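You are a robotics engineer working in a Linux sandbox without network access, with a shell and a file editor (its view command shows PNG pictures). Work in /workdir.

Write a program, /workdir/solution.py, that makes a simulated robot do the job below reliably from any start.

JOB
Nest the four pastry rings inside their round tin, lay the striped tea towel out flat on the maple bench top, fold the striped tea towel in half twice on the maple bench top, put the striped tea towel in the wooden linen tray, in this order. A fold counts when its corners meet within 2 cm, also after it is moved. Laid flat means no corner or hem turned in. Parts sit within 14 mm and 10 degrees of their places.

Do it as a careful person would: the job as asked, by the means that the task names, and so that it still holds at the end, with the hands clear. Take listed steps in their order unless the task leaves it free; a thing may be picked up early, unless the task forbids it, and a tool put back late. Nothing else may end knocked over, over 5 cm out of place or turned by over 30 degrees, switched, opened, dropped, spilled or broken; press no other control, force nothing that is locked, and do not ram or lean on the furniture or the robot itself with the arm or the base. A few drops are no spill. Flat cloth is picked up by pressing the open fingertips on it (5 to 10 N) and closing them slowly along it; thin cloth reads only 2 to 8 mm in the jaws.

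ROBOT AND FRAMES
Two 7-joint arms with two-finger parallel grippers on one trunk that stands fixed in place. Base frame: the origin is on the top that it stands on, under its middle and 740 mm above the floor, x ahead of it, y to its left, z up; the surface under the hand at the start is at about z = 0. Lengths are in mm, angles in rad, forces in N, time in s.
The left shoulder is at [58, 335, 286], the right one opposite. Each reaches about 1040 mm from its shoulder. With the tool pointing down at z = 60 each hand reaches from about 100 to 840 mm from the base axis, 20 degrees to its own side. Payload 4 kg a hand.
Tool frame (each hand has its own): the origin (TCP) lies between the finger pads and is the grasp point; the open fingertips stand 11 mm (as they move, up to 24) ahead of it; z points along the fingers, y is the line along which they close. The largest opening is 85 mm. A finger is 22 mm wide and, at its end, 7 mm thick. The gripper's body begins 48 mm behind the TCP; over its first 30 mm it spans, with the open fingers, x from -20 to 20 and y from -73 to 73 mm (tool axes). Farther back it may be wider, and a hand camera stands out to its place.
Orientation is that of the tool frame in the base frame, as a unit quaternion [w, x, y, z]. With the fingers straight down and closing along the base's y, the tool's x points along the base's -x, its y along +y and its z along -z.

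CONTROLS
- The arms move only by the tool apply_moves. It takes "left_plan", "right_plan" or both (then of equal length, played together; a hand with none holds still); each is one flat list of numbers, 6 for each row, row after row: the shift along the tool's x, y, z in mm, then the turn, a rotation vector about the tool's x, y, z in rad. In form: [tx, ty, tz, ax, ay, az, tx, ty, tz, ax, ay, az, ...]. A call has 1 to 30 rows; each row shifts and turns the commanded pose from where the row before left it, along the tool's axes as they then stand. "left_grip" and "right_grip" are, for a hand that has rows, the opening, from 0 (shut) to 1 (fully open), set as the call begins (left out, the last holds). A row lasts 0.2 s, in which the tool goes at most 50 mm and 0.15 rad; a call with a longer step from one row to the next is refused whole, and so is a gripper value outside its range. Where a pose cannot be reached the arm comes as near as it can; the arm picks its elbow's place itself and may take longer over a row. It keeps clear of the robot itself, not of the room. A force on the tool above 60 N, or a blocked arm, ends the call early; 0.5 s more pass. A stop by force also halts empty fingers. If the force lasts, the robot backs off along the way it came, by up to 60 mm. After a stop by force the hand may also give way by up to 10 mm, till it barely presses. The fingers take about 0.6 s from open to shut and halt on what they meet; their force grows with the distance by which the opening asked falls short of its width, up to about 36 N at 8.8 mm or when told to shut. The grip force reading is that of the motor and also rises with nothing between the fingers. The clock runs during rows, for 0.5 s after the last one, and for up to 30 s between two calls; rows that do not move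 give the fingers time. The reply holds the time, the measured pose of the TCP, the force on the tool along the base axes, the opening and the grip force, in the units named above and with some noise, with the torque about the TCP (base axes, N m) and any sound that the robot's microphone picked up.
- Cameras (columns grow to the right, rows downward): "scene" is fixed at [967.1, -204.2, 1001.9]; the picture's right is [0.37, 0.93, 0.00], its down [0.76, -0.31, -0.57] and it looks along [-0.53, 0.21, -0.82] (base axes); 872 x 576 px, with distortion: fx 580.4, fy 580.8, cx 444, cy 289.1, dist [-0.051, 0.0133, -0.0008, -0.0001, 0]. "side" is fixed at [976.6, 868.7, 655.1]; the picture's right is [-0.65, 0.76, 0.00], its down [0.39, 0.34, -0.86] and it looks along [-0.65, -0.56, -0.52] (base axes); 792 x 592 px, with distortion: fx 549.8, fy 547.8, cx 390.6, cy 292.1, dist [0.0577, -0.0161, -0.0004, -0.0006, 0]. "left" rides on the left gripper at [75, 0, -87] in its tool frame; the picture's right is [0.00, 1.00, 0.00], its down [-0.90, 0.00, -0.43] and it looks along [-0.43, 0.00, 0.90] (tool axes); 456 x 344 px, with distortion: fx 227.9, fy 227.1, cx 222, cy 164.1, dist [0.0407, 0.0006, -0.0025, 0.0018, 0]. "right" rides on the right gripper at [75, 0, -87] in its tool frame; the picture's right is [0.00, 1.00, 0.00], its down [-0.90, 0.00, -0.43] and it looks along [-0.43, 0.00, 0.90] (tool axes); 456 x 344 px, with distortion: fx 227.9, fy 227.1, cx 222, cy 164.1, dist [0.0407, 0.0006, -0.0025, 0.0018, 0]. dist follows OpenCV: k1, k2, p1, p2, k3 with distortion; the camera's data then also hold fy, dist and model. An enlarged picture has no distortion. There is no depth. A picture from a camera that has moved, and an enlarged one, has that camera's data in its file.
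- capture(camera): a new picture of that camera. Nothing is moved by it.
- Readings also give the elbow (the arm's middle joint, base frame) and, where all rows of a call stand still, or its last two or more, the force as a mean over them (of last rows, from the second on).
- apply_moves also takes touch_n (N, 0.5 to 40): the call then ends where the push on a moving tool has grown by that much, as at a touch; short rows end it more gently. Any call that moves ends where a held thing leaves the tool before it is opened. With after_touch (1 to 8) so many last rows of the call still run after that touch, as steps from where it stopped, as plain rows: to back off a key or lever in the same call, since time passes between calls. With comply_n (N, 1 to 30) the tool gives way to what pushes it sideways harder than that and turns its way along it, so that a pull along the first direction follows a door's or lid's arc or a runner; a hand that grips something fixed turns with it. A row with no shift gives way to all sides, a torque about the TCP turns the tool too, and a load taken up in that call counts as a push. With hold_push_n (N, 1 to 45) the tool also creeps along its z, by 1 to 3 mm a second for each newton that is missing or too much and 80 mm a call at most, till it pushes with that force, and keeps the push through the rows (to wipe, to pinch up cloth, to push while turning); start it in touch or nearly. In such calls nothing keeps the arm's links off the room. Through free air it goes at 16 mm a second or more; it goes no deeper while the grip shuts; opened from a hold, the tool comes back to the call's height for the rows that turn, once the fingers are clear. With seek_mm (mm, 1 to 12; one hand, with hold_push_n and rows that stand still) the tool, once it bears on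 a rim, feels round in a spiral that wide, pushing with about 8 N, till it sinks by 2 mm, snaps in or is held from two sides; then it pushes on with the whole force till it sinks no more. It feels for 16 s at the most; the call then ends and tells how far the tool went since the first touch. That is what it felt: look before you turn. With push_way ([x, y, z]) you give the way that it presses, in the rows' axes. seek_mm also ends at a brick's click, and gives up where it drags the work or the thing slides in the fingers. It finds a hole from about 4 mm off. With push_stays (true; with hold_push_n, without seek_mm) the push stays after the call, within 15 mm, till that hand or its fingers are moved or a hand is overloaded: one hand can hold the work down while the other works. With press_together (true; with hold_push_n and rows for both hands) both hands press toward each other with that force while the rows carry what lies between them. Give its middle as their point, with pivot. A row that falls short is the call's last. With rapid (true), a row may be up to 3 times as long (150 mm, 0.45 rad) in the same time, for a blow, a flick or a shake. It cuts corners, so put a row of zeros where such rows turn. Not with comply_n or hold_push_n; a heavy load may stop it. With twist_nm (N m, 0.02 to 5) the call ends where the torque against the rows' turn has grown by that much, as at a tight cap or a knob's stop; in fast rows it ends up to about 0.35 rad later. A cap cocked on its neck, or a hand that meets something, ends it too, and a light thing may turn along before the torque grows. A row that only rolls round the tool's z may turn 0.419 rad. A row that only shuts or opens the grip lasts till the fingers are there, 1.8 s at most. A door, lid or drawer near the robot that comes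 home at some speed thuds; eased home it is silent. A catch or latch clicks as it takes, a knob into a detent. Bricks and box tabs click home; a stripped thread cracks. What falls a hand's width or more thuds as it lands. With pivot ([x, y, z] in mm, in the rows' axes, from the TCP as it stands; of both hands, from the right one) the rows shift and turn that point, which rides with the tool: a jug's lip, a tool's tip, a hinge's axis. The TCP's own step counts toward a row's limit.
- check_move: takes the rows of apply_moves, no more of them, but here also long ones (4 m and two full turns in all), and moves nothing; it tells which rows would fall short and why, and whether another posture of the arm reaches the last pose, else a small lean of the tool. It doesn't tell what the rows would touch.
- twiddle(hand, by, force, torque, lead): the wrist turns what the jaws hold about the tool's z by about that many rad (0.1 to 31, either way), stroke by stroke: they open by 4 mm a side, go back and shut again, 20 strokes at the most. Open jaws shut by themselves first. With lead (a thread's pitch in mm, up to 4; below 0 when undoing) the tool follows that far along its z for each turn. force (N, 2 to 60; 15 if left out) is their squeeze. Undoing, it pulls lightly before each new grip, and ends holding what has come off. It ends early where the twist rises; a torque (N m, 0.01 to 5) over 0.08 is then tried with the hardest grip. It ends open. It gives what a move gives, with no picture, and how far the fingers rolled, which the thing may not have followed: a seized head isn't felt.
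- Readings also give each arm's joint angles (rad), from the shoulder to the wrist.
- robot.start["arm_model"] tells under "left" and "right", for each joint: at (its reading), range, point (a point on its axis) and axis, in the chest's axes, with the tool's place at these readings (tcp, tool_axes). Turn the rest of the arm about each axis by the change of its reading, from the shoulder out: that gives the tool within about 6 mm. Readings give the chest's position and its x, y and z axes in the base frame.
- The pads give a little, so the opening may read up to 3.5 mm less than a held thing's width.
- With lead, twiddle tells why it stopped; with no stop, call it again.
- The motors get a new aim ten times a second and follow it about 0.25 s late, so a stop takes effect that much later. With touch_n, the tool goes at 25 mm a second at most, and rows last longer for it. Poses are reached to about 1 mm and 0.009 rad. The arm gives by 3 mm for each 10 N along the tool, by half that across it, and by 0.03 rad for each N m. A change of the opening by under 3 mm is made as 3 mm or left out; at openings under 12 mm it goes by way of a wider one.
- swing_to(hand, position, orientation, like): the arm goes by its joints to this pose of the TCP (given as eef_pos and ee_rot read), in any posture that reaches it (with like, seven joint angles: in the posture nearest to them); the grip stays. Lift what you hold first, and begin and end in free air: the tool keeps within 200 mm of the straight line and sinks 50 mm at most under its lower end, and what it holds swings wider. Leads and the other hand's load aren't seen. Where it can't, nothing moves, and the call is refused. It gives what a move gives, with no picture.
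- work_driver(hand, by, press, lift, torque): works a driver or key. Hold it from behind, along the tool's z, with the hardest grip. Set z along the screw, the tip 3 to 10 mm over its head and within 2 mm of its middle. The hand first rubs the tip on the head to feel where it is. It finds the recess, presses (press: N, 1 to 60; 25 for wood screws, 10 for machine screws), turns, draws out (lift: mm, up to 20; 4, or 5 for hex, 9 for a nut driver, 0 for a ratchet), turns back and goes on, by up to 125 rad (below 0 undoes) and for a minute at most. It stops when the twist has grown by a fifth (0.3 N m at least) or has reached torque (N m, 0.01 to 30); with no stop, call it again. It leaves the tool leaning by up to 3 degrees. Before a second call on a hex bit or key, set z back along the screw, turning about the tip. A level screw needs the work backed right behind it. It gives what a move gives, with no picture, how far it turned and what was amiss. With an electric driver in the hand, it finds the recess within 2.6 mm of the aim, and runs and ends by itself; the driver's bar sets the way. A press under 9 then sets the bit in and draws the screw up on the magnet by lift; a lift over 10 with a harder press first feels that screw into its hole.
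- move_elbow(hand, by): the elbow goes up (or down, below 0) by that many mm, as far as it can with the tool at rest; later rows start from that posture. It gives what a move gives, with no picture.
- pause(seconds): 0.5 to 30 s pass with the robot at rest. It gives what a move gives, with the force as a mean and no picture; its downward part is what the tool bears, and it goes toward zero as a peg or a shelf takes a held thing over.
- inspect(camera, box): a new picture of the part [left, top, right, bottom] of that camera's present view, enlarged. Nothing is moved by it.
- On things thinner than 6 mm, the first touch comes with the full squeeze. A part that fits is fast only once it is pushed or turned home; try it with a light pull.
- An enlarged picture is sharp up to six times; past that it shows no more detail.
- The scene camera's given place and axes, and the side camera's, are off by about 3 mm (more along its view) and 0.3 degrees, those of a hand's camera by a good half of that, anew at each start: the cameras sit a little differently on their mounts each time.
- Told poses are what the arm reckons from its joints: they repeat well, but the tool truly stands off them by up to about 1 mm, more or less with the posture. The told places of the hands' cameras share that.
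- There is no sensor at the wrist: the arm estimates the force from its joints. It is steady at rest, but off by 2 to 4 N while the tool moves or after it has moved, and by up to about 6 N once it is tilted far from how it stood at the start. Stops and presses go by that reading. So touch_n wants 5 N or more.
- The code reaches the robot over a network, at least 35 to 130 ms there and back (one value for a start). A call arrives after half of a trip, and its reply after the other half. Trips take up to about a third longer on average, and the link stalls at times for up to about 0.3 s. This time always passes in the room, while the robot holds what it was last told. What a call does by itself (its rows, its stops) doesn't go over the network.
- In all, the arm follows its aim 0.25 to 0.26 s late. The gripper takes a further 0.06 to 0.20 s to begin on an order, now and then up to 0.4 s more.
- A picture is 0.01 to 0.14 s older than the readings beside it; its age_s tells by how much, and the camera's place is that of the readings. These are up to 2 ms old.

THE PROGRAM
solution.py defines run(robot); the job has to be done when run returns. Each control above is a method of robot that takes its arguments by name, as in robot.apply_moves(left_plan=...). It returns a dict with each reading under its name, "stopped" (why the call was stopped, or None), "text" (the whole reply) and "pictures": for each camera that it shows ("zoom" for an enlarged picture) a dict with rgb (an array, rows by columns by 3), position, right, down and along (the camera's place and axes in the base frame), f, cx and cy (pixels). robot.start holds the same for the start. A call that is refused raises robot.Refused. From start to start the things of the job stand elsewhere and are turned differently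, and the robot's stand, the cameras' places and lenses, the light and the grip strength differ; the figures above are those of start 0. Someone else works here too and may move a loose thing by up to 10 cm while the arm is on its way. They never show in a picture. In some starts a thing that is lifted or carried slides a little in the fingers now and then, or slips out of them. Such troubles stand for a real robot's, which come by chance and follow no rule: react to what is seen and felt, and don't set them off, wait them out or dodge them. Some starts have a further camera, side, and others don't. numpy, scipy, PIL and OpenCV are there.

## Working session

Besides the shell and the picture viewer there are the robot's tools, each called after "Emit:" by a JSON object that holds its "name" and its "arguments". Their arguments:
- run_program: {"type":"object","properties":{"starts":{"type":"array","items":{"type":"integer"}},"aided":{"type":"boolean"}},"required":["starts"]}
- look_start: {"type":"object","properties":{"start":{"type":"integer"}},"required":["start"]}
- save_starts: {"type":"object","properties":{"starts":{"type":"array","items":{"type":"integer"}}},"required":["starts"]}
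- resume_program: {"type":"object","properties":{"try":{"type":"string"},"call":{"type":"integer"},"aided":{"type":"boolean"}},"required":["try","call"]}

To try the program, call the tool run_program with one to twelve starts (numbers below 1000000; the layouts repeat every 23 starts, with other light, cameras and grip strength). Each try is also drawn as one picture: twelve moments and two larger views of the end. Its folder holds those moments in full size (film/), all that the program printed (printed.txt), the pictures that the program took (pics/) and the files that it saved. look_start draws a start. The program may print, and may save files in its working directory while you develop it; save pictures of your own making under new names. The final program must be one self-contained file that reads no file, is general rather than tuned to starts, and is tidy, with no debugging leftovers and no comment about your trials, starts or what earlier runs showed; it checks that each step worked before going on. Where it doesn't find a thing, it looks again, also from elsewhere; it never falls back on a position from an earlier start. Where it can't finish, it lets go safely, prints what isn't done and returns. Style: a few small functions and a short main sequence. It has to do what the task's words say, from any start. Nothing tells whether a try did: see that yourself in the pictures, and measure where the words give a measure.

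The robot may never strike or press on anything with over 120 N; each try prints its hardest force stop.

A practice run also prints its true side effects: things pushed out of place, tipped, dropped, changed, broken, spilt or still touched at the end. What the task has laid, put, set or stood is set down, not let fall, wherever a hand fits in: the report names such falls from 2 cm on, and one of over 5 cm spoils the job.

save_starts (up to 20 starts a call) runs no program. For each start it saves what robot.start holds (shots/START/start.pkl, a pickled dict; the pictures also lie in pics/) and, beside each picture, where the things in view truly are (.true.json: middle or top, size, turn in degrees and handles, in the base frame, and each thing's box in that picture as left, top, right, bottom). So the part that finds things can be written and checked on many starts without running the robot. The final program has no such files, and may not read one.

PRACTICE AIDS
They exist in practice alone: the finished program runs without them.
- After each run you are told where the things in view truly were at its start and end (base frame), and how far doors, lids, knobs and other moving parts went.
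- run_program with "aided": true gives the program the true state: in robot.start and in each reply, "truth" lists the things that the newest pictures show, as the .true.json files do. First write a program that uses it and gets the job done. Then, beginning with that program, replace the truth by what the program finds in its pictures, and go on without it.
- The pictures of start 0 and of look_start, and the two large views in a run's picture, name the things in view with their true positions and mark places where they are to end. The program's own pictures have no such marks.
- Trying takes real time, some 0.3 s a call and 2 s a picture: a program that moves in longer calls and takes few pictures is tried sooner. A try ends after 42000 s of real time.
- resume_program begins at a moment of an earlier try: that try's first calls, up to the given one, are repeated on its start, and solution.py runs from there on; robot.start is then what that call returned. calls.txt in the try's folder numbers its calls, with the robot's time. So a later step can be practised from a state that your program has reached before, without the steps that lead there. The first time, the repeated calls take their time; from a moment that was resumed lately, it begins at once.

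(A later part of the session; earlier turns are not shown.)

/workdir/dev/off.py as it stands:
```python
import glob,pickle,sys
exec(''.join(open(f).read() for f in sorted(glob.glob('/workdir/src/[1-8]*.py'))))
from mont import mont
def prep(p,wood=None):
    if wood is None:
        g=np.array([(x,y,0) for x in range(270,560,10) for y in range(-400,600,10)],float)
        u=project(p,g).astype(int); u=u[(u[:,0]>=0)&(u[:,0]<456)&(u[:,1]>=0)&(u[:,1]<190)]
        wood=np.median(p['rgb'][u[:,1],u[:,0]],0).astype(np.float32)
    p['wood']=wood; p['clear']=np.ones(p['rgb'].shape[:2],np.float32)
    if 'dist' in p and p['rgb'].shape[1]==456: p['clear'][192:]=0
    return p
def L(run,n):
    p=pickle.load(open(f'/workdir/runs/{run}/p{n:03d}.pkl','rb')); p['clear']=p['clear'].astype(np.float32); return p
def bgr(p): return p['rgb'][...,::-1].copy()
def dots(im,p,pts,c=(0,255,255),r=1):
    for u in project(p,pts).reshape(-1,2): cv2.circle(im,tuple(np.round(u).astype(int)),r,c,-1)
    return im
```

```bash
cd /workdir; cat src/50_towel.py
```

```text
# ---------------------------------------------------------------- handling cloth

PINCH_OPENING, CORNER_INSET = 56, 42
CLOTH_READS = (1.4, 7)  # the openings between which the fingers have a good hold of cloth


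def press(bot, spots, opening, force=8):
    """Set the open fingertips on the cloth and press; spots give each hand's place and yaw."""
    bot.follow({hand: [fingertips(hand, at, z, yaw, opening) for z in (80, 11)] for hand, (at, yaw) in spots.items()},
               grips=dict.fromkeys(spots, opening))
    bot.grip(dict.fromkeys(spots, opening), 6, hold_push_n=force)


def squeeze(bot, hands):
    """Take the pressure off the fingertips and shut them on what lies between; gives the hands without a good hold."""
    bot.shift(dict.fromkeys(hands, 5 * UP))
    bot.grip(dict.fromkeys(hands, 0))
    for _ in range(2):
        jammed = [hand for hand in hands if bot.opening(hand) > CLOTH_READS[1]]
        if jammed:
            bot.grip({hand: bot.opening(hand) + 5 for hand in jammed})
            bot.grip(dict.fromkeys(jammed, 0))
    bot.shift(dict.fromkeys(hands, 20 * UP))
    return [hand for hand in hands if not bot.holds(hand) or bot.opening(hand) < CLOTH_READS[0]]


def pinch(bot, spots, opening=PINCH_OPENING, force=8):
    """Push up a ridge between the fingers and take it; gives the hands without a good hold."""
    press(bot, spots, opening, force)
    for step in np.linspace(opening, 9, 6)[1:]:
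        bot.grip(dict.fromkeys(spots, step), hold_push_n=force)
    return squeeze(bot, list(spots))


def pinch_corners(bot, corners, inset=CORNER_INSET):
    """Take corners, each given with its direction into the cloth; the fingers close along that."""
    for deeper, force in ((0, 8), (12, 10)):
        empty = pinch(bot, {hand: (tip + (inset + deeper) * inward, bearing(inward) - SIDE[hand] * np.pi / 2)
                            for hand, (tip, inward) in corners.items()}, PINCH_OPENING + deeper / 2, force)
        corners = {hand: corners[hand] for hand in empty}
        if not corners:
            return
    raise Trouble("the fingers did not get hold of a corner of the towel")


def carry(bot, hold, way, step=48, rest=0):
    """Move hands as one through places, heights and turns; the hold gives each hand's offset and yaw."""
    bot.follow({hand: [fingertips(hand, at + rotated(offset, turn), z, yaw + turn, 0, *lean) for at, z, turn, *lean in way]
                for hand, (offset, yaw) in hold.items()}, step, rest=rest)
    if not all(map(bot.holds, hold)):
        raise Trouble("the towel slipped out of the fingers")


def release(bot, hands, opening=40):
    bot.grip(dict.fromkeys(hands, opening))
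    bot.shift({hand: -70 * bot.pose(hand).axes[:, 2] for hand in hands}, 25)


def abreast(span, splay=0.0):
    """The hold of hands side by side, turned so that the cloth leads off forward (splay above 0) or backward."""
    return {hand: (np.array([0, SIDE[hand] * span / 2]), -np.pi + SIDE[hand] * splay) for hand in HANDS}


def stretch(bot, at, z, splay, least, most):
    """Draw the hands apart until the cloth between them is taut; gives their span."""
    def span():
        return norm(tips_of(bot.pose("left")) - tips_of(bot.pose("right")))

    carry(bot, abreast(min(span() - 10, least), splay), [(at, z, 0)])
    stopped = bot.shift({hand: [0, SIDE[hand] * (most - span()) / 2, 0] for hand in HANDS}, 3.5, touch_n=6)
    if stopped and "as much as was asked" not in stopped:
        raise Trouble(stopped)
    return span() - 6


def see_towel(bot, hand, at, distance=480, size=(400, 640), z=2, others=None):
    """The towel from above; the view widens and moves on if it isn't there."""
    others = [other for other in HANDS if other != hand] if others is None else others
    for aside in (0, 150, -150):
        cloth = find_cloth(look_down(bot, hand, np.add(at, (0, aside)), distance, size, others), z)
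        if cloth:
            return cloth
        distance, size = 520, (500, 800)
    raise Trouble("the towel is nowhere to be seen")


def set_cloth_down(bot, y):
    """Lower what the hands still hold onto the free stretch of the bench, and let go of it."""
    holding = [hand for hand in HANDS if bot.holds(hand)]
    if len(holding) == 1:
        bot.park([hand for hand in HANDS if hand not in holding])
    if holding:
        tips = {hand: tips_of(bot.pose(hand)) for hand in holding}
        middle, aside = np.mean(list(tips.values()), 0), 120 * sum(SIDE[hand] for hand in holding)
        hold = {hand: (0.95 * (tips[hand] - middle)[:2], lean_and_yaw(hand, bot.pose(hand))[1]) for hand in holding}
        with suppress(Trouble):
            carry(bot, hold, [(middle[:2], max(middle[2], 200), 0), ((380, y), 240, 0), ((440, y + aside), 20, 0)], 35)
        release(bot, holding)
    bot.park(HANDS)


# ---------------------------------------------------------------- spreading the towel

FLAT_X = BENCH_FRONT - 12 - TOWEL_SHORT / 2  # the middle of the flat towel


def take_diagonal(bot, cloth, y):
    """Let the towel hang from a corner, trail it over the bench and take its tail, which is the opposite corner."""
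    pinch_corners(bot, {"left": free_corner(cloth)})
    hold, end = {"left": (np.zeros(2), -np.pi)}, np.array([400, y + 215])
    carry(bot, hold, [((430, y + 30), 330, 0), ((420, y - 185), 555, 0)], rest=3)
    carry(bot, hold, [((410, y - 30), 420, 0), ((400, y + 120), 310, 0), (end, 290, 0)], rest=1)
    cloth = find_cloth(look_down(bot, "right", (410, y - 110), 300, (260, 300)), 2)
    if not cloth:
        raise Trouble("the towel hangs doubled")
    tip, inward = cloth_tip(cloth, norm(cloth.outline - end))
    pinch_corners(bot, {"right": (tip, unit(inward + unit(end - tip)))}, CORNER_INSET - 4)


def take_long_hem(bot, y):
    """Lay the towel down as two flaps behind its diagonal, and move one hand on to the upper flap's corner."""
    hold = abreast(stretch(bot, (360, y - 10), 320, 0, 380, 490) - 14)
    carry(bot, hold, [((260, y - 10), 315, 0)], rest=4)
    carry(bot, hold, [((x, y - 10), z, 0) for x, z in ((290, 240), (430, 120), (530, 50))], 35)
    overlap = np.array([450, y - 10])
    flaps = find_cloth(bot.look("scene", at_height(rect_outline(Rect(overlap, 0, (300, 400))), 10)), 10)
    hand = "left" if flaps and np.prod(stripe_direction(flaps, overlap, 55)) < 0 else "right"
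    carry(bot, {hand: hold[hand]}, [((530, y - 10 - 20 * SIDE[hand]), 25, 0)])
    release(bot, [hand])
    cloth = see_towel(bot, hand, (370, y - 10 + 60 * SIDE[hand]), 400, (340, 400), others=())
    pinch_corners(bot, {hand: cloth_tip(cloth, cloth.outline @ unit([-1, 0.35 * SIDE[hand]]))})


def lay_inward(bot, y):
    """Draw the towel in over the bench's edge, which smooths its far part, and set the held corners down."""
    hold = abreast(stretch(bot, (420, y), 330, np.pi / 4, 350, 430), np.pi / 4)
    carry(bot, hold, [((620, y), 320, 0)], rest=2)
    carry(bot, hold, [((x, y), z, 0) for x, z in ((610, 180), (450, 60), (290, 40), (275, 12))], 35)
    release(bot, HANDS, 30)


def lay_outward(bot, y):
    """Draw the towel outward until the held corners hang free beyond the bench's edge."""
    hold = abreast(stretch(bot, (420, y), 330, -np.pi / 4, 350, 430), -np.pi / 4)
    carry(bot, hold, [((250, y), 345, 0)], rest=3)
    carry(bot, hold, [((x, y), z, 0) for x, z in ((270, 285), (420, 140), (540, 50), (BENCH_FRONT + 25, 8))], 35)
    release(bot, HANDS)


def corner_of(sheet, k):
    corner = sheet.corners[k]
    return corner, unit(unit(sheet.hems[k] - corner) + unit(sheet.hems[k - 1] - corner))


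def draw_into_place(bot, sheet, y):
    """Press on the sheet near its near corners and slide it to its place, smoothing it sideways."""
    near, along = sheet.corners[1:3].mean(0), unit(sheet.corners[1] - sheet.corners[2])
    offsets = {hand: np.array([32, SIDE[hand] * 160]) for hand in HANDS}
    turn, goal = bearing(along) - np.pi / 2, np.array([FLAT_X - TOWEL_SHORT / 2, y])
    press(bot, {hand: (near + rotated(offset, turn), turn - np.pi) for hand, offset in offsets.items()}, 40)
    bot.send(bot.route({hand: [fingertips(hand, goal + offset + [0, SIDE[hand] * 4], tips_of(bot.pose(hand), 40)[2], -np.pi, 40)]
                        for hand, offset in offsets.items()}, 8), hold_push_n=8)


def lies_open(cloth, sheet):
    """Whether the towel lies as one sheet, with its length across the bench."""
    return (cloth_area(cloth) > 0.58 * TOWEL_LONG * TOWEL_SHORT and side_lengths(sheet)[1::2].min() > 390
            and abs(stripe_direction(cloth, sheet.hems.mean(0), 100)[1]) > 0.9)


def lies_flat(sheet):
    lack = np.array([TOWEL_SHORT, TOWEL_LONG] * 2) - side_lengths(sheet)
    return sheet.missing.max() < 15 and np.abs(lack).max() < 14


def spread_towel(bot, y):
    """Gives the towel once it lies flat in its place."""
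    for _ in range(9):
        cloth = see_towel(bot, "left", (FLAT_X, y))
        sheet = fit_sheet(cloth)
        is_open, overhangs = lies_open(cloth, sheet), sheet.corners[:, 0].max() > BENCH_FRONT - 3
        if is_open and (overhangs or lies_flat(sheet) and norm(sheet.hems.mean(0) - (FLAT_X, y)) > 20):
            draw_into_place(bot, sheet, y)
        elif is_open and lies_flat(sheet):
            return sheet
        elif is_open and sheet.missing[[0, 3]].max() < 18:
            pinch_corners(bot, {"left": corner_of(sheet, 0), "right": corner_of(sheet, 3)})
            lay_outward(bot, y)
        else:
            take_diagonal(bot, cloth, y)
            take_long_hem(bot, y)
            lay_inward(bot, y)
    raise Trouble("the towel would not lie flat")


# ---------------------------------------------------------------- folding the towel

def hold_along(a, b):
    """The middle between the left hand at a and the right one at b, and their hold on a ridge that joins them."""
    yaw = bearing(a - b) - np.pi
    return (a + b) / 2, {"left": ((a - b) / 2, yaw), "right": ((b - a) / 2, yaw)}


def spots_of(middle, hold):
    return {hand: (middle + offset, yaw) for hand, (offset, yaw) in hold.items()}


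def lay_doubled(bot, hold, length, ridge, way, turn, floor=0, run_up=35, lean=0):
    """Lower cloth that hangs doubled from a ridge, drawing it along until the ridge is at its place."""
    start = ridge - way * (length + run_up)
    leans = [(-lean * share * way,) if lean else () for share in (0.8, 1)]
    carry(bot, hold, [(start, floor + length + 20, turn)], 35, rest=4)
    carry(bot, hold, [(start + 10 * way, floor + length, turn), (ridge - 25 * way, floor + 22 + 5 * lean, turn, *leans[0]),
                      (ridge, floor + 9 + 10 * lean, turn, *leans[1])], 25)


def take_middle(bot, a, b, insets, opening, force):
    """Pinch up the line between the middles of two hems."""
    at, hold = hold_along(a + insets[0] * unit(b - a), b + insets[1] * unit(a - b))
    if V.get('outer') and abs(unit(a - b)[1]) > 0.7: hold["right"] = (hold["right"][0], hold["right"][1] - np.pi)
    if pinch(bot, spots_of(at, hold), opening, force):
        raise Trouble("the fingers did not get hold of the towel's middle")
    return at, hold, bearing(a - b)


def fold_across(bot, sheet, middle):
    at, hold, line = take_middle(bot, sheet.hems[3], sheet.hems[1], (18, 18), *V['f1'])
    length, way = TOWEL_LONG / 2, np.array([0.0, 1.0])
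    carry(bot, hold, [(at, length * 0.7, 0)], 30)
    lay_doubled(bot, hold, length, middle + way * (length / 2 - 10), way, -line)
    release(bot, hold, 30)
    return fit_sheet(see_towel(bot, "left", middle, 480, (400, 340), 5))


def fold_along(bot, sheet, middle):
    at, hold, line = take_middle(bot, sheet.hems[0], sheet.hems[2], (24, 26), *V['f2'])
    length, way = TOWEL_SHORT / 2, np.array([1.0, 0.0])
    carry(bot, hold, [(at, length * 0.7, 0)], 30)
    for lean in V['leans']:
        lay_doubled(bot, hold, length, middle + way * (length / 2 - 10), way, np.pi / 2 - line, lean=lean)
        if lean != V['leans'][-1]: carry(bot, hold, [(middle - way * 40, length * 0.7, np.pi / 2 - line)], 30)
    release(bot, hold, 24)
    return fit_sheet(see_towel(bot, "left", middle, 330, (270, 340), 7))


# ---------------------------------------------------------------- the towel into the tray

def take_crease(bot, sheet):
    """Close on the folded edge, with the inner finger resting on the towel."""
    opening, outside, force, share = V['crease']
    a, b = sheet.corners[0], sheet.corners[3]
    inward = -across(unit(b - a))
    at, hold = hold_along(a + 26 * unit(b - a), b + 26 * unit(a - b))
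    if V.get('outer'): hold["right"] = (hold["right"][0], hold["right"][1] - np.pi)
    at = at + (opening / 2 - outside) * inward
    press(bot, spots_of(at, hold), opening, force)
    steps = np.linspace(opening, 13, int((opening - 13) / 7.5) + 1)
    for wide, narrow in zip(steps, steps[1:]):
        bot.shift(dict.fromkeys(hold, at_height(inward * (wide - narrow) / 2 * share, 0)), grips=dict.fromkeys(hold, narrow), hold_push_n=force)
    if squeeze(bot, list(hold)):
        raise Trouble("the fingers did not get hold of the folded towel")
    return at + inward * (opening - 13) / 2 * share, hold, inward, opening - outside


def move_folded(bot, sheet, place, floor, high):
    at, hold, inward, taken = take_crease(bot, sheet)
    length, way = TOWEL_SHORT / 2 - taken + 20, heading(place.angle)
    turn = place.angle - bearing(-inward)
    ridge = place.at + way * (length - 20 - TOWEL_SHORT / 4)
    start, over = ridge - way * (length + 15), at + 0.7 * length * inward
    carry(bot, hold, [(at + 0.45 * length * inward, length * 0.6, 0)]
          + [(over + (start - over) * t, length + high + 20, turn * t) for t in np.linspace(0, 1, 5 if abs(turn) > 0.5 else 2)], 30)
    lay_doubled(bot, hold, length, ridge, way, turn, floor, 15)
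    release(bot, hold, 24)
```

```bash
cd /workdir; cat src/80_main.py src/90_debug.py mk.sh; echo ------; cat dev/xlib.py; echo ------; cat dev/q3.py; echo -----; cat dev/keys.py; echo ----; cat dev/mock.py; echo ---; cat dev/sum2.py
```

```text
def let_go(bot):
    """Set down whatever the left hand holds, and raise it."""
    if bot.holds("left"):
        with suppress(Trouble):
            bot.feel("left", -bot.pose("left").at[2] * UP, 3)
    bot.grip({"left": bot.opening("left") + 12})
    bot.rise(["left"], TRAVEL_HEIGHT)


def run(robot):
    bot = Bot(robot)
    bot.calibrate()
    bot.park(HANDS)
    nest_rings(bot)


# ================= development only
import builtins, functools, pickle, time, traceback
_log = open('log.txt', 'w'); _S = {'n': 0, 'pics': []}
def _fmt(v):
    if isinstance(v, Round): return f"R({np.round(v.at,1).tolist()} t{np.degrees(tilt(v.axis)):.0f})"
    if isinstance(v, Pose): return f"P({np.round(v.at).tolist()})"
    if isinstance(v, Rect): return f"Rect({np.round(v.at).tolist()} {np.degrees(v.angle):.1f} {np.round(v.size).tolist()})"
    if isinstance(v, np.ndarray): return str(np.round(v, 1).tolist()) if v.size < 17 else f'arr{v.shape}'
    if isinstance(v, dict): return 'pic' if 'rgb' in v else '{' + ','.join(f'{k}:{_fmt(x)}' for k, x in v.items()) + '}'
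    if isinstance(v, (list, tuple)): return '[' + ','.join(map(_fmt, v[:8])) + ']'
    if isinstance(v, (float, np.floating)): return f'{v:.2f}'
    if isinstance(v, (Bot, Plan)): return ''
    return str(v)
def log(*a): builtins.print(f"[{_S['n']}|{_S.get('t',0):.0f}]", *map(_fmt, a), file=_log, flush=True)
def print(*a): log("PRINT", *a)
def _truth(name):
    for o in _S.get('truth', []):
        if name in o['name'] and 'centre' in o:
            if 'own_corners' in o: return {k: v for k, v in o.items() if k not in ('box', 'name', 'corners', 'centre')}
            return o['centre'], o['tilt']
class _Spy:
    def __init__(s, r):
        s.r = r; s.start = r.start; s.Refused = r.Refused
        if len(s.start.get('pictures') or {}) < 3:
            reps = {c: r.capture(camera=c) for c in ('left', 'right', 'scene')}
            s.start = dict(r.start if 'left_eef_pos' in r.start else r.pause(seconds=0.5), pictures={c: p['pictures'][c] for c, p in reps.items()}, truth=reps['scene'].get('truth'))
    def __getattr__(s, name):
        def call(**kw):
            rep = getattr(s.r, name)(**kw); _S['n'] += 1
            if 't' in rep: _S['t'] = rep['t']
            if rep.get('truth'): _S['truth'] = rep['truth']
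            extra = [l for l in rep['text'].split('\n') if not l.startswith(('left_', 'right_', 'chest', 't:', 'stops so far', 'left joints', 'right joints'))]
            if name == 'apply_moves':
                log('   mv', *[f"{h[0]}{np.round(rep[h+'_eef_pos']).astype(int).tolist()} F{np.round(rep[h+'_ft_force']).astype(int).tolist()} w{rep[h+'_grip_width']}/{rep[h+'_grasp_force']} j{np.round(rep[h+'_joint angles'][:3],1).tolist()}".replace(', ', ',') for h in HANDS if h + '_plan' in kw], len(kw.get('left_plan', kw.get('right_plan'))) // 6, *extra)
            elif name not in ('capture', 'inspect'): log('   ', name, *extra)
            return rep
        return call
def _trace(name, truth=None):
    f = globals().get(name)
    if f is None: return
    @functools.wraps(f)
    def g(*a, **k):
        if truth is None: log('>', name, *a)
        try: r = f(*a, **k)
        except Trouble as e: log('! ', name, str(e)); raise
        if truth is not None or r is not None: log('<', name, r, *([] if not truth else ['TRUE', _truth(truth(a))]))
        return r
    globals()[name] = g
_look = Bot.look
def _look2(s, camera, around=None):
    p = _look(s, camera, around)
    pickle.dump(dict(p, clear=p['clear'].astype(np.uint8), camera=camera, truth=_S.get('truth')), open(f"p{_S['n']:03d}.pkl", 'wb')); return p
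Bot.look = _look2
for _n in ('survey_rings', 'level_tin', 'stand_up', 'nest_ring', 'let_go', 'set_down'): _trace(_n)
_trace('fit_tin', lambda a: 'round tin'); _trace('fit_ring', lambda a: a[1] + ' pastry'); _trace('ring_in_tin', lambda a: a[2] + ' pastry'); _trace('mount_error', 0); _trace('slid_down', 0); _trace('fit_level_tin', lambda a: 'round tin'); _trace('lower_into_tin')
_run = run
def run(robot):
    t0 = time.time()
    try: _run(_Spy(robot))
    except Exception: log(traceback.format_exc()); builtins.print(traceback.format_exc().strip().split('\n')[-1][:120])
    log('real', time.time() - t0)
#!/bin/bash
cd /workdir; if [ "$1" = final ]; then cat src/[1-8]*.py > solution.py; else cat src/[1-9]*.py "$@" > solution.py; fi; python3 -m py_compile solution.py; date
------

# ---- experiment helpers
_T = []
def tt():
    t = _truth('tea towel') or {'own_corners': np.zeros((4, 3)), 'lies_open': 0, 'top_z': 0}; return np.array(t['own_corners']), t
def _c(a): return str(np.round(a).astype(int).tolist()).replace(' ', '')
def state(bot, tag=''):
    bot.robot.capture(camera='scene'); c, t = tt()
    log('STATE', tag, f"open {t['lies_open']} top {t['top_z']:.0f} pairs {norm(c[0] - c[1]):.0f},{norm(c[2] - c[3]):.0f} all {max(norm(a - b) for a in c for b in c):.0f}", _c(c)); return c
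def snap(bot, cam, centre, w, h, label='', px=300):
    now = bot.camera_now(cam); d = (np.array(centre) - now['position']) @ now['along']
    p = project(now, np.array([centre], float))[0]; size = np.array(bot.robot.start['pictures'][cam]['rgb'].shape[1::-1]); half = np.array([w, h]) / 2 * now['f'] / d
    p = np.clip(p, half, size - half); box = [int(v) for v in (*np.maximum(p - half, 0), *np.minimum(p + half, size))]
    pic = bot.robot.inspect(camera=cam, box=box)['pictures']['zoom']; im = np.ascontiguousarray(pic['rgb'][..., ::-1])
    if pic['down'][2] > 0.3: im = np.ascontiguousarray(im[::-1, ::-1])
    im = cv2.resize(im, (px, int(px * h / w)), interpolation=cv2.INTER_AREA)
    cv2.putText(im, label, (3, 14), 0, 0.45, (0, 0, 255), 1); _T.append(im)
def sheet_out(name, cols):
    if not _T: return
    H = max(i.shape[0] for i in _T); W = max(i.shape[1] for i in _T); rows = -(-len(_T) // cols); out = np.zeros((rows * H, cols * W, 3), np.uint8)
    for k, i in enumerate(_T): out[k // cols * H:k // cols * H + i.shape[0], k % cols * W:k % cols * W + i.shape[1]] = i
    cv2.imwrite(name + '.png', out); _T.clear()
def swing(bot, hand, pose):
    x, y, z, w = Rotation.from_matrix(pose.axes).as_quat().tolist()
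    bot.readings = bot.robot.swing_to(hand=hand, position=pose.at.tolist(), orientation=[w, x, y, z])
def side_view(bot, x, y, z=75):
    s = 0.7071
    for ax in (np.array([[0, -s, -s], [-1, 0, 0], [0, s, -s]]).T, np.array([[0, -s, -s], [1, 0, 0], [0, s, -s]]).T):
        if np.linalg.det(ax) > 0: break
    bot.grip({'right': 85})
    swing(bot, 'right', Pose(np.array([x, y, 220.]), ax))
    p = bot.pose('right'); bot.send({'right': [Pose(p.at + (np.array([x, y, z]) - p.at) * t, p.axes) for t in np.linspace(0, 1, 6)]})
------

V = {}
_find_cloth = find_cloth
def find_cloth(picture, z):
    cl = _find_cloth(picture, z)
    try:
        c, t = tt(); s = fit_sheet(cl)
        gap = max(norm(a - b) for a in c for b in c)
        log('SEEN', f"open {t['lies_open']} top {t['top_z']:.0f} area {cloth_area(cl) / TOWEL_LONG / TOWEL_SHORT:.2f} miss {_c(s.missing)} len {_c(side_lengths(s))} pairs {norm(c[0] - c[1]):.0f},{norm(c[2] - c[3]):.0f} all {gap:.0f}", 'T', _c(c), 'S', _c(s.corners))
    except Exception as e: log('SEEN ?', repr(e))
    return cl
def own(bot, label):
    if V.get('snap'):
        for h in HANDS: snap(bot, h, tips_of(bot.pose(h)), 110, 90, label + f' {h[0]} w{bot.opening(h)}', 250)
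_squeeze = squeeze
def squeeze(bot, hands):
    w = [bot.opening(h) for h in hands]; n = _S['n']; r = _squeeze(bot, hands)
    log('PINCH', *[f"{h[0]}{a:.0f}>{bot.opening(h)}/{bot.readings[h + '_grasp_force']:.0f}" for h, a in zip(hands, w)], 'jam' * ((_S['n'] - n - 3) // 2)); own(bot, 'pinch'); return r
_lay_doubled = lay_doubled
def lay_doubled(bot, hold, length, ridge, way, turn, floor=0, run_up=35, lean=0):
    carry(bot, hold, [(ridge - way * (length + run_up), floor + length + 20, turn)], 35, rest=4)
    state(bot, 'hang')
    _carry = globals()['carry']; first = [1]
    globals()['carry'] = lambda *a, **k: first.pop() if first else _carry(*a, **k)
    try: _lay_doubled(bot, hold, length, ridge, way, turn, floor, run_up, lean)
    finally: globals()['carry'] = _carry
    state(bot, f'laid{lean}')
def _step(name):
    f = globals()[name]
    def g(*a, **k):
        log('STEP', name); r = f(*a, **k)
        if name == 'stretch': log('span', r)
        return r
    globals()[name] = g
for _n in ('take_diagonal', 'take_long_hem', 'lay_inward', 'lay_outward', 'draw_into_place', 'fold_across', 'fold_along', 'move_folded', 'slide_tray', 'stretch', 'set_cloth_down'): _step(_n)
_trace('measure_wooden', lambda a: 'linen tray' if a[1] == 'right' else 'drying')
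def profile(bot, sheet, label):
    at = sheet.corners[3] - [45, 0]; bot.park(['left'])
    bot.move('right', fingertips('right', at + [0, -95], 120, -1.5 * np.pi, 85, np.array([0, 0.35])), fingertips('right', at + [0, -75], 50, -1.5 * np.pi, 85, np.array([0, 0.35])), grip=85, rest=1)
    snap(bot, 'right', at_height(at, 8), 140, 70, label, 400); bot.rise(['right'], 150)
CREASES = [(80, 8, 8, 1), (80, 8, 10, 0), (58, 8, 8, 1), (58, 8, 10, 0)]
def _run(robot):
    bot = Bot(robot); bot.calibrate(); bot.park(HANDS)
    k = KEYS.get(int(abs(sum(robot.start['pictures']['scene']['position'])) * 10), 0)
    V.update(f1=((42, 8), (38, 8))[k // 4 % 2], f2=((42, 8), (42, 12), (38, 10))[k % 3], leans=(0, 0.55), crease=CREASES[k % 4]); log('gap', V)
    try: nest_rings(bot)
    except Trouble as e: print(e)
    log('STAGE rings')
    bench = Bench(bot); bench.make_room(); y = bench.middle; log('STAGE room', y)
    for _ in range(3):
        try: sheet = spread_towel(bot, y); break
        except Trouble as e:
            print(e); set_cloth_down(bot, y)
            if _S['t'] > 420: return
    else: return
    log('STAGE flat')
    try:
        sheet = fold_across(bot, sheet, np.array([FLAT_X, np.clip(80, y - 100, y + 100)]))
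        V.update(snap=1, outer=1); middle = np.array([365., 145])
        sheet = fold_along(bot, sheet, middle); log('STAGE folded'); profile(bot, sheet, 'folded')
        if _S['t'] < 450:
            move_folded(bot, sheet, Rect(middle, 0, None), 0, 0)
            sheet = fit_sheet(see_towel(bot, "left", middle, 330, (270, 340), 7)); profile(bot, sheet, 'moved')
        V.update(outer=0, snap=0); bot.park(['left'])
        tray = bench.bring_tray()
        move_folded(bot, sheet, Rect(tray.at, tray.angle - np.pi / 2, None), TRAY_FLOOR, TRAY_HEIGHT)
        see_towel(bot, "right", tray.at, 400, (340, 340), 12); log('STAGE tray', tray)
        bench.restore(); bot.park(HANDS)
    finally:
        if _T:
            rows = [np.hstack([cv2.resize(i, (int(i.shape[1] * 200 / i.shape[0]), 200)) for i in _T])]; cv2.imwrite('exp.png', rows[0])
-----
import sys,pickle
print('KEYS =',{int(abs(sum(pickle.load(open(f'/workdir/shots/{s}/start.pkl','rb'))['pictures']['scene']['position']))*10):k for k,s in enumerate(sys.argv[1].split(','))})
----
"""kinematic dry run of solution.py: mock.py layout"""
import sys,os,pickle,json,numpy as np; sys.path.insert(0,'/workdir/dev'); sys.path.insert(0,'/workdir')
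os.makedirs('/tmp/mock',exist_ok=True); os.chdir('/tmp/mock')
import solution as S, lay
from scipy.spatial.transform import Rotation as R
lo=int(sys.argv[1]); O=lay.things(lo)
class Refused(Exception): pass
class Mock:
    Refused=Refused
    def __init__(s):
        s.start=pickle.load(open(f'/workdir/shots/{lo}/start.pkl','rb')); s.r={k:v for k,v in s.start.items() if k!='pictures'}; s.t=0; s.worst={}
    def apply_moves(s,**kw):
        P={h:S.Bot.pose(type('B',(),{'readings':s.r}),h) for h in S.HANDS}; n=0; st=None
        rows={h:np.reshape(kw[h+'_plan'],(-1,6)) for h in S.HANDS if h+'_plan' in kw}
        assert len({len(r) for r in rows.values()})==1
        for i in range(len(next(iter(rows.values())))):
            for h,r in rows.items():
                assert np.linalg.norm(r[i,:3])<=50 and np.linalg.norm(r[i,3:])<=0.15,(h,r[i])
                p=P[h]; P[h]=p=S.Pose(p.at+p.axes@r[i,:3],p.axes@R.from_rotvec(r[i,3:]).as_matrix())
                w=p.at-312*p.axes[:,2]; d=np.linalg.norm(w-S.SHOULDERS[h]); yaw=S.lean_and_yaw(h,p)[1]-S.easy_yaw(h,p.at)
                if not 228<d<722 or abs(yaw)>2.95: S.log('MOCK reach',h,p,d,yaw)
            seg={h:np.linspace(P[h].at-60*P[h].axes[:,2],P[h].at-312*P[h].axes[:,2],8) for h in P}
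            d=np.linalg.norm(seg['left'][:,None]-seg['right'],axis=-1).min()
            if d<150: S.log('MOCK close',d,P['left'],P['right'])
            s.t+=0.2
        s.t+=0.6
        for h in rows:
            q=R.from_matrix(P[h].axes).as_quat(); s.r[h+'_eef_pos']=P[h].at; s.r[h+'_ee_rot']=q[[3,0,1,2]]
            if h+'_grip' in kw:
                g=kw[h+'_grip']; assert 0<=g<=1; hold=6.0 if s.r[h+'_grip_width']==30 and P[h].at[2]>33 and not kw.get('hold_push_n') else 3.0
                s.r[h+'_grip_width']=round(max(g*85,hold),1); s.r[h+'_grasp_force']=30 if g==0 else 0
        return dict(s.r,t=s.t,stopped=st,text='')
    def capture(s,camera): return dict(s.r,pictures={camera:s.start['pictures'][camera]},text='')
    def inspect(s,camera,box): return dict(s.r,pictures={'zoom':s.start['pictures'][camera]},text='')
m=Mock()
def rect_of(k,size):
    c,_,y=O[k]; return S.Rect(np.array(c,float),np.radians(y-90),size)
state={'tray':rect_of('tray',S.TRAY_SIZE)}
S.find_tray=lambda p: state['tray']; S.find_board=lambda p: rect_of('board',S.BOARD_SIZE)
_st=S.slide_tray
def st(bot,tray,shift): _st(bot,tray,shift); state['tray']=tray._replace(at=tray.at+shift)
S.slide_tray=st
def cloth(poly,stripe):
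    pl=S.Plan([],(110,-620),(S.BENCH_FRONT,560),2,1.5); mask=np.zeros(pl.seen.shape,np.uint8)
    S.cv2.fillPoly(mask,[np.round((np.array(poly,float)-pl.low)/pl.step)[:,::-1].astype(np.int32)],1); mask=mask>0
    pl.masks['blue']=mask&((pl.points@S.across(S.heading(stripe)))%58<20)
    con=max(S.cv2.findContours(mask.astype(np.uint8),S.cv2.RETR_EXTERNAL,S.cv2.CHAIN_APPROX_NONE)[0],key=len)[:,0]
    return S.Cloth(pl,mask,pl.points[con[:,1],con[:,0]])
def box(x0,x1,y,w): return [(x0,y-w/2),(x1,y-w/2),(x1,y+w/2),(x0,y+w/2)]
F=int(os.environ.get('F',1))
def script():
    y=state['y']; t=np.array(O['towel'])
    yield cloth(t+np.array([[130,120],[40,110],[-100,0],[-100,-80],[60,-60],[110,40]]),0)
    yield cloth([(410,y-100),(450,y-60),(450,y+150),(340,y+150),(370,y-50)],0)
    for _ in range(2): yield cloth([(282,y-117*F),(540,y-280*F),(540,y+220*F)],0.92*F)
    yield cloth(box(260,548,y,440),1.57)
    yield cloth(box(300,630,y,470),1.57)
    yield cloth(box(236,566,y,470),1.57)
    m_=np.clip(80,y-100,y+100)
    yield cloth(box(240,568,m_,232),1.57)
    for _ in range(int(os.environ.get('N',2))): yield cloth(box(290,454,145,232),1.57)
    while True: yield cloth(S.rect_corners(state['tray']._replace(size=(232,162))),0)
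_mr=S.Bench.make_room
def mr(s): _mr(s); state['y']=s.middle
S.Bench.make_room=mr
g=script(); S._find_cloth=lambda p,z: next(g)
S._truth=lambda n: {'own_corners':np.zeros((4,3)),'lies_open':0,'top_z':0}
S.find_tray=lambda p: state['tray']; S.mount_error=lambda *a: np.zeros(3); S.nest_rings=lambda bot: None
S.Bot.look=lambda s,c,a=None: None
S.snap=lambda *a: None
S.run(m)
L=open('log.txt').read().split('\n')
import itertools
out=[l[:150] for l in L if 'MOCK' in l or 'PRINT' in l or 'Error' in l or '  File' in l or 'STAGE tray' in l]
for k,grp in itertools.groupby(out,key=lambda l:l[l.find('MOCK'):][:12] if 'MOCK' in l else l): grp=list(grp); print(grp[len(grp)//2], f'x{len(grp)}' if len(grp)>1 else '')
---
import sys,re,glob
def rel(t):
    c=eval(t); return '('+' '.join(f'{p[0]-c[0][0]},{p[1]-c[0][1]},{p[2]}' for p in c[1:])+')'
run=sys.argv[1]; frm=sys.argv[2] if len(sys.argv)>2 else 'STAGE room'; to=sys.argv[3] if len(sys.argv)>3 else 'zzz'; only=sys.argv[4].split(',') if len(sys.argv)>4 else None
for f in sorted(glob.glob(f'/workdir/runs/{run}_start*/log.txt'),key=lambda f:int(re.findall(r'start(\d+)',f)[0])):
    s=re.findall(r'start(\d+)',f)[0]
    if only and s not in only: continue
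    on=False; out=[]
    for l in open(f):
        l=l.strip(); m=re.match(r'\[(\d+)\|(\d+)\] (.*)',l)
        if not m: continue
        n,t,b=m.groups()
        if b.startswith('gap') and frm!='STAGE room': out.append(b[4:])
        if frm in b: on=True
        if to in b: out.append(f'@{t}'); break
        if not on: continue
        if b.startswith('STEP') and 'stretch' not in b: out.append('|'+b[5:].replace('take_','').replace('lay_','').replace('_into_place',''))
        elif b.startswith('span'): out.append(b.split('.')[0])
        elif b.startswith('PINCH'): out.append(re.sub(r'/\d+','',b[6:]).strip())
        elif b.startswith('SEEN'):
            g=re.match(r'SEEN open (\S+) top (\S+) area (\S+) miss (\S+) len (\S+) pairs (\S+) all (\S+) T (\S+) S (\S+)',b)
            if not g: continue
            if frm=='STAGE room': out.append(f'#{n} o{g[1]}'+(f' m{g[4]} l{g[5]}' if float(g[3])>0.9 else ''))
            else: out.append(f'\n   #{n} o{g[1]} top{g[2]} l{g[5]} p{g[6]} a{g[7]} {rel(g[8])}')
        elif b.startswith('STATE hang'): out.append('hang z'+str([c[2] for c in eval(b[b.index('[['):])]).replace(' ',''))
        elif b.startswith('STATE'): out.append(b.split()[1]+':'+re.findall(r'all (\d+)',b)[0]+rel(b[b.index('[['):]))
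        elif b.startswith('HANG'): out.append('hang z'+str([c[2] for c in eval(b[5:])]).replace(' ',''))
        elif b.startswith(('PRINT','CHECK')): out.append('!'+b[6:90])
        elif b.startswith('STAGE crease'): out.append(b[12:])
        elif 'out of reach' in b: out.append('REACH:'+re.findall(r'\(row \d+: ([^;(]*)',b)[0])
        elif 'swing_to' in b: out.append('SWING')
        elif b.startswith('real'): out.append(b)
    print(s+':',' '.join(out))
```

```bash
cd /workdir; grep -v '^CALL\|^  *$' runs/023_start15/log.txt | cut -c1-220 | head -90; ls runs/023_start15; cat dev/tm.py; nproc; free -g
```

```text
[1|5]    mv l[280,330,220] F[1,0,1] w85.1/0.1 j[-0.1,-0.1,-0.0] r[240,-140,200] F[1,0,1] w85.1/0.1 j[1.1,0.0,0.3] 24
[3|5] < mount_error [-1.7, -0.3, 1.4]
[5|5] < mount_error [-2.1, -0.6, 0.7]
[6|9]    mv l[301,638,332] F[1,0,1] w85.1/0.0 j[-0.5,0.2,0.5] r[400,-439,331] F[0,0,0] w85.1/0.1 j[0.6,0.2,1.0] 8
[6|9] gap {f1:[42,8],f2:[42,8],leans:[0,0.55],crease:[80,8,10,0]}
[6|9] > survey_rings  red
[7|10]    mv l[299,642,330] F[1,-1,0] w85.1/0.0 j[-0.5,0.2,0.5] 1
[9|10] < survey_rings [[528.5, 503.0],{red:[398.4, 452.6],yellow:[334.2, 376.8],green:[313.4, 453.3],blue:[347.5, 236.0]},arr(77, 2),Rect([410.0, 400.0] 0.0 [270, 190])]
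[10|13]    mv l[477,482,161] F[0,0,0] w85.1/0.0 j[-0.2,0.5,0.2] 8
[12|14]    mv l[526,499,120] F[0,-1,1] w85.1/0.0 j[-0.2,0.6,0.2] 3
[13|14] < fit_level_tin R([526.1, 497.8, 24.0] t0) TRUE [[525.00,498.00,16.00],16]
[13|14] < ring_in_tin None TRUE [[397.00,450.00,24.00],0]
[13|14] < fit_level_tin R([525.6, 497.4, 14.0] t0) TRUE [[525.00,498.00,16.00],16]
[13|14] < ring_in_tin None TRUE [[397.00,450.00,24.00],0]
[13|14] < fit_tin R([526.0, 499.8, 23.7] t16) TRUE [[525.00,498.00,16.00],16]
[13|14] > level_tin  [[526.0, 499.8],{red:[395.9, 449.4],yellow:[331.7, 373.5],green:[311.0, 450.1],blue:[345.1, 232.7]},arr(77, 2),Rect([408.0, 397.0] 0.0 [270, 190])] R([526.0, 499.8, 23.7] t16)
[14|17]    mv l[526,508,50] F[-1,-1,3] w85.1/0.1 j[-0.4,0.8,0.2] 9
[15|19]    mv l[527,502,32] F[0,0,2] w85.1/0.1 j[-0.4,0.9,0.2] 4
[16|20]    mv l[527,502,32] F[0,0,2] w65.3/0.0 j[-0.4,0.9,0.2] 1
[17|21]    mv l[526,502,48] F[0,-1,1] w65.3/0.1 j[-0.4,0.8,0.2] 1
[17|21] !  level_tin the fingers did not get hold
[17|21] PRINT Trying again: the fingers did not get hold
[17|21] > let_go 
[18|22]    mv l[526,501,48] F[0,0,2] w77.2/0.0 j[-0.4,0.8,0.2] 1
[19|23]    mv l[526,502,120] F[1,1,1] w77.2/0.0 j[-0.4,0.7,0.2] 2
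[19|23] > survey_rings  red
[20|26]    mv l[302,641,330] F[0,-1,1] w85.1/0.0 j[-0.6,0.2,0.4] 8
[21|26] < survey_rings [[471.5, 564.5],{red:[398.4, 452.6],yellow:[334.2, 376.8],green:[313.6, 453.3],blue:[347.5, 236.0]},arr(77, 2),Rect([412.0, 400.0] 0.0 [270, 190])]
[22|29]    mv l[422,537,160] F[1,1,1] w85.1/0.0 j[-0.4,0.4,0.2] 6
[24|30]    mv l[463,564,120] F[-1,0,1] w85.1/0.1 j[-0.4,0.6,0.2] 3
[25|30] < fit_level_tin R([464.5, 567.0, 24.0] t0) TRUE [[462.00,565.00,7.00],0]
[25|30] < ring_in_tin None TRUE [[397.00,450.00,24.00],0]
[25|30] < fit_level_tin R([463.0, 564.6, 14.0] t0) TRUE [[462.00,565.00,7.00],0]
[25|30] < ring_in_tin None TRUE [[397.00,450.00,24.00],0]
[25|30] < fit_tin R([462.8, 564.6, 14.7] t1) TRUE [[462.00,565.00,7.00],0]
[26|32]    mv l[338,433,160] F[2,-1,0] w48.5/0.0 j[-0.2,0.2,0.2] 5
[28|33]    mv l[398,449,120] F[-1,0,2] w48.5/0.1 j[-0.2,0.4,0.2] 3
[29|33] < fit_ring R([398.3, 449.5, 22.5] t3) TRUE [[397.00,450.00,24.00],0]
[29|33] > nest_ring  [[462.8, 564.6],{red:[389.7, 452.7],yellow:[325.5, 376.9],green:[304.9, 453.4],blue:[338.9, 236.1]},[],Rect([403.0, 400.0] 0.0 [270, 190])] red R([397.5, 449.8, 22.5] t0) R([462.8, 564.6, 14.0] t0)
[30|35]    mv l[398,450,68] F[1,0,1] w48.5/0.1 j[-0.3,0.5,0.1] 3
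[31|36]    mv l[397,450,48] F[0,1,3] w48.5/0.0 j[-0.3,0.6,0.1] 4
[32|38]    mv l[397,450,48] F[0,1,3] w29.7/18.9 j[-0.3,0.6,0.1] 1
[33|38]    mv l[397,450,88] F[0,0,0] w29.7/18.6 j[-0.2,0.5,0.1] 2
[33|38] > lower_into_tin  red [0.0, 0.0, 25.5] R([462.8, 564.6, 14.0] t0)
[34|40]    mv l[406,531,78] F[0,-1,1] w29.7/18.9 j[-0.4,0.6,0.2] 3
[35|40] < fit_level_tin R([461.8, 564.4, 14.0] t0) TRUE [[462.00,565.00,7.00],0]
[36|40] < slid_down -2.00
[37|41]    mv l[462,565,76] F[-1,-1,1] w29.7/18.8 j[-0.4,0.7,0.2] 5
[38|42]    mv l[462,564,75] F[-1,0,2] w29.7/18.9 j[-0.4,0.7,0.2] 1
[39|44]    mv l[462,564,58] F[1,0,2] w29.7/18.9 j[-0.4,0.7,0.2] 6
[40|45]    mv l[462,564,58] F[-1,0,1] w29.7/19.0 j[-0.4,0.7,0.2] 1
[40|45] > set_down  18 30
[41|46]    mv l[462,564,43] F[1,1,3] w29.7/18.5 j[-0.4,0.7,0.2] 4
[42|48]    mv l[462,564,41] F[0,1,2] w29.7/18.8 j[-0.4,0.7,0.2] 6 stopped in row 6 (left hand): the force on the tool changed by as much as was asked; the commanded pose now lies on the row's line, as far along as the to
[43|49]    mv l[462,564,41] F[0,1,2] w39.9/0.1 j[-0.4,0.7,0.2] 1
[44|50]    mv l[462,564,107] F[0,0,0] w39.9/0.1 j[-0.4,0.6,0.2] 3
[44|50] < set_down True
[44|50] < lower_into_tin True
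[44|50] > survey_rings  yellow
[45|51]    mv l[462,564,120] F[0,0,-1] w39.9/0.0 j[-0.4,0.6,0.2] 1
[46|53]    mv l[299,640,331] F[1,1,1] w84.8/0.0 j[-0.6,0.2,0.4] 6
[47|53] < survey_rings [[471.5, 564.5],{red:[468.4, 567.3],yellow:[333.5, 374.0],green:[313.4, 452.7],blue:[347.5, 236.0]},arr(77, 2),Rect([412.0, 400.0] 0.0 [270, 190])]
[48|55]    mv l[423,536,158] F[0,-1,2] w84.8/0.1 j[-0.4,0.4,0.2] 6
[50|57]    mv l[464,565,120] F[0,0,2] w84.8/0.2 j[-0.4,0.6,0.2] 3
[51|57] < fit_level_tin R([465.2, 567.1, 24.0] t0) TRUE [[462.00,565.00,7.00],0]
[51|57] < ring_in_tin None TRUE [[462.00,564.00,17.00],0]
[51|57] < fit_level_tin R([463.1, 565.0, 14.0] t0) TRUE [[462.00,565.00,7.00],0]
[51|57] < ring_in_tin R([463.1, 564.0, 16.5] t0) TRUE [[462.00,564.00,17.00],0]
[51|57] < ring_in_tin None TRUE [[332.00,372.00,24.00],0]
[52|60]    mv l[284,412,160] F[1,0,1] w58.1/0.1 j[-0.5,0.1,-0.2] 10
[54|61]    mv l[332,373,120] F[0,1,2] w58.1/0.0 j[-0.3,0.3,-0.2] 3
[55|61] < fit_ring R([332.4, 372.1, 22.9] t2) TRUE [[332.00,372.00,24.00],0]
[55|61] > nest_ring  [[463.1, 565.0],{red:[460.0, 567.8],yellow:[325.1, 374.5],green:[305.0, 453.2],blue:[339.2, 236.5]},[],Rect([404.0, 400.0] 0.0 [270, 190])] yellow R([332.6, 372.6, 22.9] t0) R([463.1, 565.0, 14.0] t0
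[56|63]    mv l[332,372,67] F[0,0,3] w58.1/0.1 j[-0.2,0.4,-0.1] 4
[57|64]    mv l[333,373,48] F[1,0,2] w58.1/0.0 j[-0.2,0.5,-0.1] 4
[58|66]    mv l[333,373,48] F[1,-1,2] w39.3/19.0 j[-0.2,0.5,-0.1] 1
[59|67]    mv l[332,373,88] F[0,0,0] w39.3/19.2 j[-0.3,0.4,-0.1] 2
[59|67] > lower_into_tin  yellow [0.0, 0.0, 24.4] R([463.1, 565.0, 14.0] t0)
[60|70]    mv l[407,533,76] F[-1,-1,0] w39.3/19.0 j[-0.4,0.6,0.2] 9
[61|70] < fit_level_tin R([462.5, 564.8, 14.0] t0) TRUE [[462.00,565.00,7.00],0]
[61|70] < ring_in_tin R([462.5, 563.7, 16.5] t0) TRUE [[462.00,564.00,17.00],0]
[62|70] < slid_down -2.00
[63|71]    mv l[463,563,75] F[-1,-1,1] w39.3/18.6 j[-0.4,0.7,0.2] 5
[64|72]    mv l[462,564,75] F[-1,0,0] w39.3/19.6 j[-0.4,0.7,0.2] 1
[65|74]    mv l[462,564,57] F[0,-1,3] w39.3/18.9 j[-0.4,0.7,0.2] 6
[66|75]    mv l[462,564,57] F[0,-1,3] w39.3/19.2 j[-0.4,0.7,0.2] 1
[66|75] > set_down  18 40
[67|76]    mv l[462,564,42] F[1,-2,2] w39.3/18.6 j[-0.4,0.7,0.2] 4
[68|78]    mv l[462,564,41] F[1,-1,2] w39.3/18.7 j[-0.4,0.7,0.2] 6 stopped in row 5 (left hand): the force on the tool changed by as much as was asked; the commanded pose now lies on the row's line, as far along as the t
[69|79]    mv l[462,564,41] F[1,-1,1] w50.5/0.0 j[-0.4,0.7,0.2] 1
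calls.txt
exp.png
film.png
log.txt
p003.pkl
p005.pkl
p009.pkl
p011.pkl
p013.pkl
p021.pkl
p023.pkl
p025.pkl
p027.pkl
p029.pkl
p035.pkl
p036.pkl
p047.pkl
p049.pkl
p051.pkl
p053.pkl
p055.pkl
p061.pkl
p062.pkl
p073.pkl
p075.pkl
p077.pkl
p079.pkl
p081.pkl
p087.pkl
p088.pkl
p099.pkl
p101.pkl
p103.pkl
p106.pkl
p108.pkl
p110.pkl
p112.pkl
p114.pkl
p119.pkl
p121.pkl
p123.pkl
p125.pkl
p127.pkl
p131.pkl
p133.pkl
p135.pkl
p137.pkl
p139.pkl
p144.pkl
p146.pkl
p148.pkl
p150.pkl
p152.pkl
p163.pkl
p165.pkl
p167.pkl
p169.pkl
p171.pkl
p176.pkl
p178.pkl
p180.pkl
p182.pkl
p184.pkl
p188.pkl
p190.pkl
p192.pkl
p194.pkl
p196.pkl
p207.pkl
p209.pkl
p211.pkl
p213.pkl
p215.pkl
p218.pkl
p220.pkl
p222.pkl
p224.pkl
p226.pkl
p229.pkl
p231.pkl
p233.pkl
p235.pkl
p237.pkl
p242.pkl
p244.pkl
p246.pkl
p248.pkl
p250.pkl
p254.pkl
p256.pkl
p258.pkl
p272.pkl
p287.pkl
p293.pkl
p312.pkl
p331.pkl
p337.pkl
p357.pkl
p384.pkl
p391.pkl
p399.pkl
p424.pkl
p426.pkl
p435.pkl
printed.txt
solution.py
"""montage of logged pictures: tm.py out cols width run:n,n,n run:n ..."""
import sys,os; sys.path.insert(0,'/workdir/dev')
from off import *
def towel_truth(p):
    for o in p.get('truth') or []:
        if 'own_corners' in o: return np.array(o['own_corners'])
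def show(run,n,w,mark=True):
    p=L(run,n); im=bgr(p); s=w/im.shape[1]
    im=cv2.resize(im,None,fx=s,fy=s,interpolation=cv2.INTER_AREA)
    c=towel_truth(p)
    if c is not None and mark:
        for i,u in enumerate(project(p,c)*s):
            u=tuple(np.clip(u,-999,2999).astype(int).tolist()); cv2.circle(im,u,2,(0,0,255),-1); cv2.putText(im,str(i),(u[0]+4,u[1]-4),0,0.45,(0,0,255),1)
    cv2.putText(im,f"{run.split('start')[1]}:{n}",(3,14),0,0.5,(0,255,255),1)
    return im
if __name__=='__main__':
    out,cols,w=sys.argv[1],int(sys.argv[2]),int(sys.argv[3]); ims=[]
    for a in sys.argv[4:]:
        run,ns=a.split(':')
        if ns in('scene','left','right','all'):
            ns=[int(f[1:-4]) for f in sorted(os.listdir('/workdir/runs/'+run)) if f.endswith('.pkl') and int(f[1:-4])>5 and ns in('all',L(run,int(f[1:-4]))['camera'])]
        else: ns=[int(n) for n in ns.split(',')]
        ims+=[show(run,n,w) for n in ns]
    mont(ims,cols,'/workdir/v/'+out+'.png')
2
               total        used        free      shared  buff/cache   available
Mem:               3           0           3           0           0           3
Swap:              0           0           0
```

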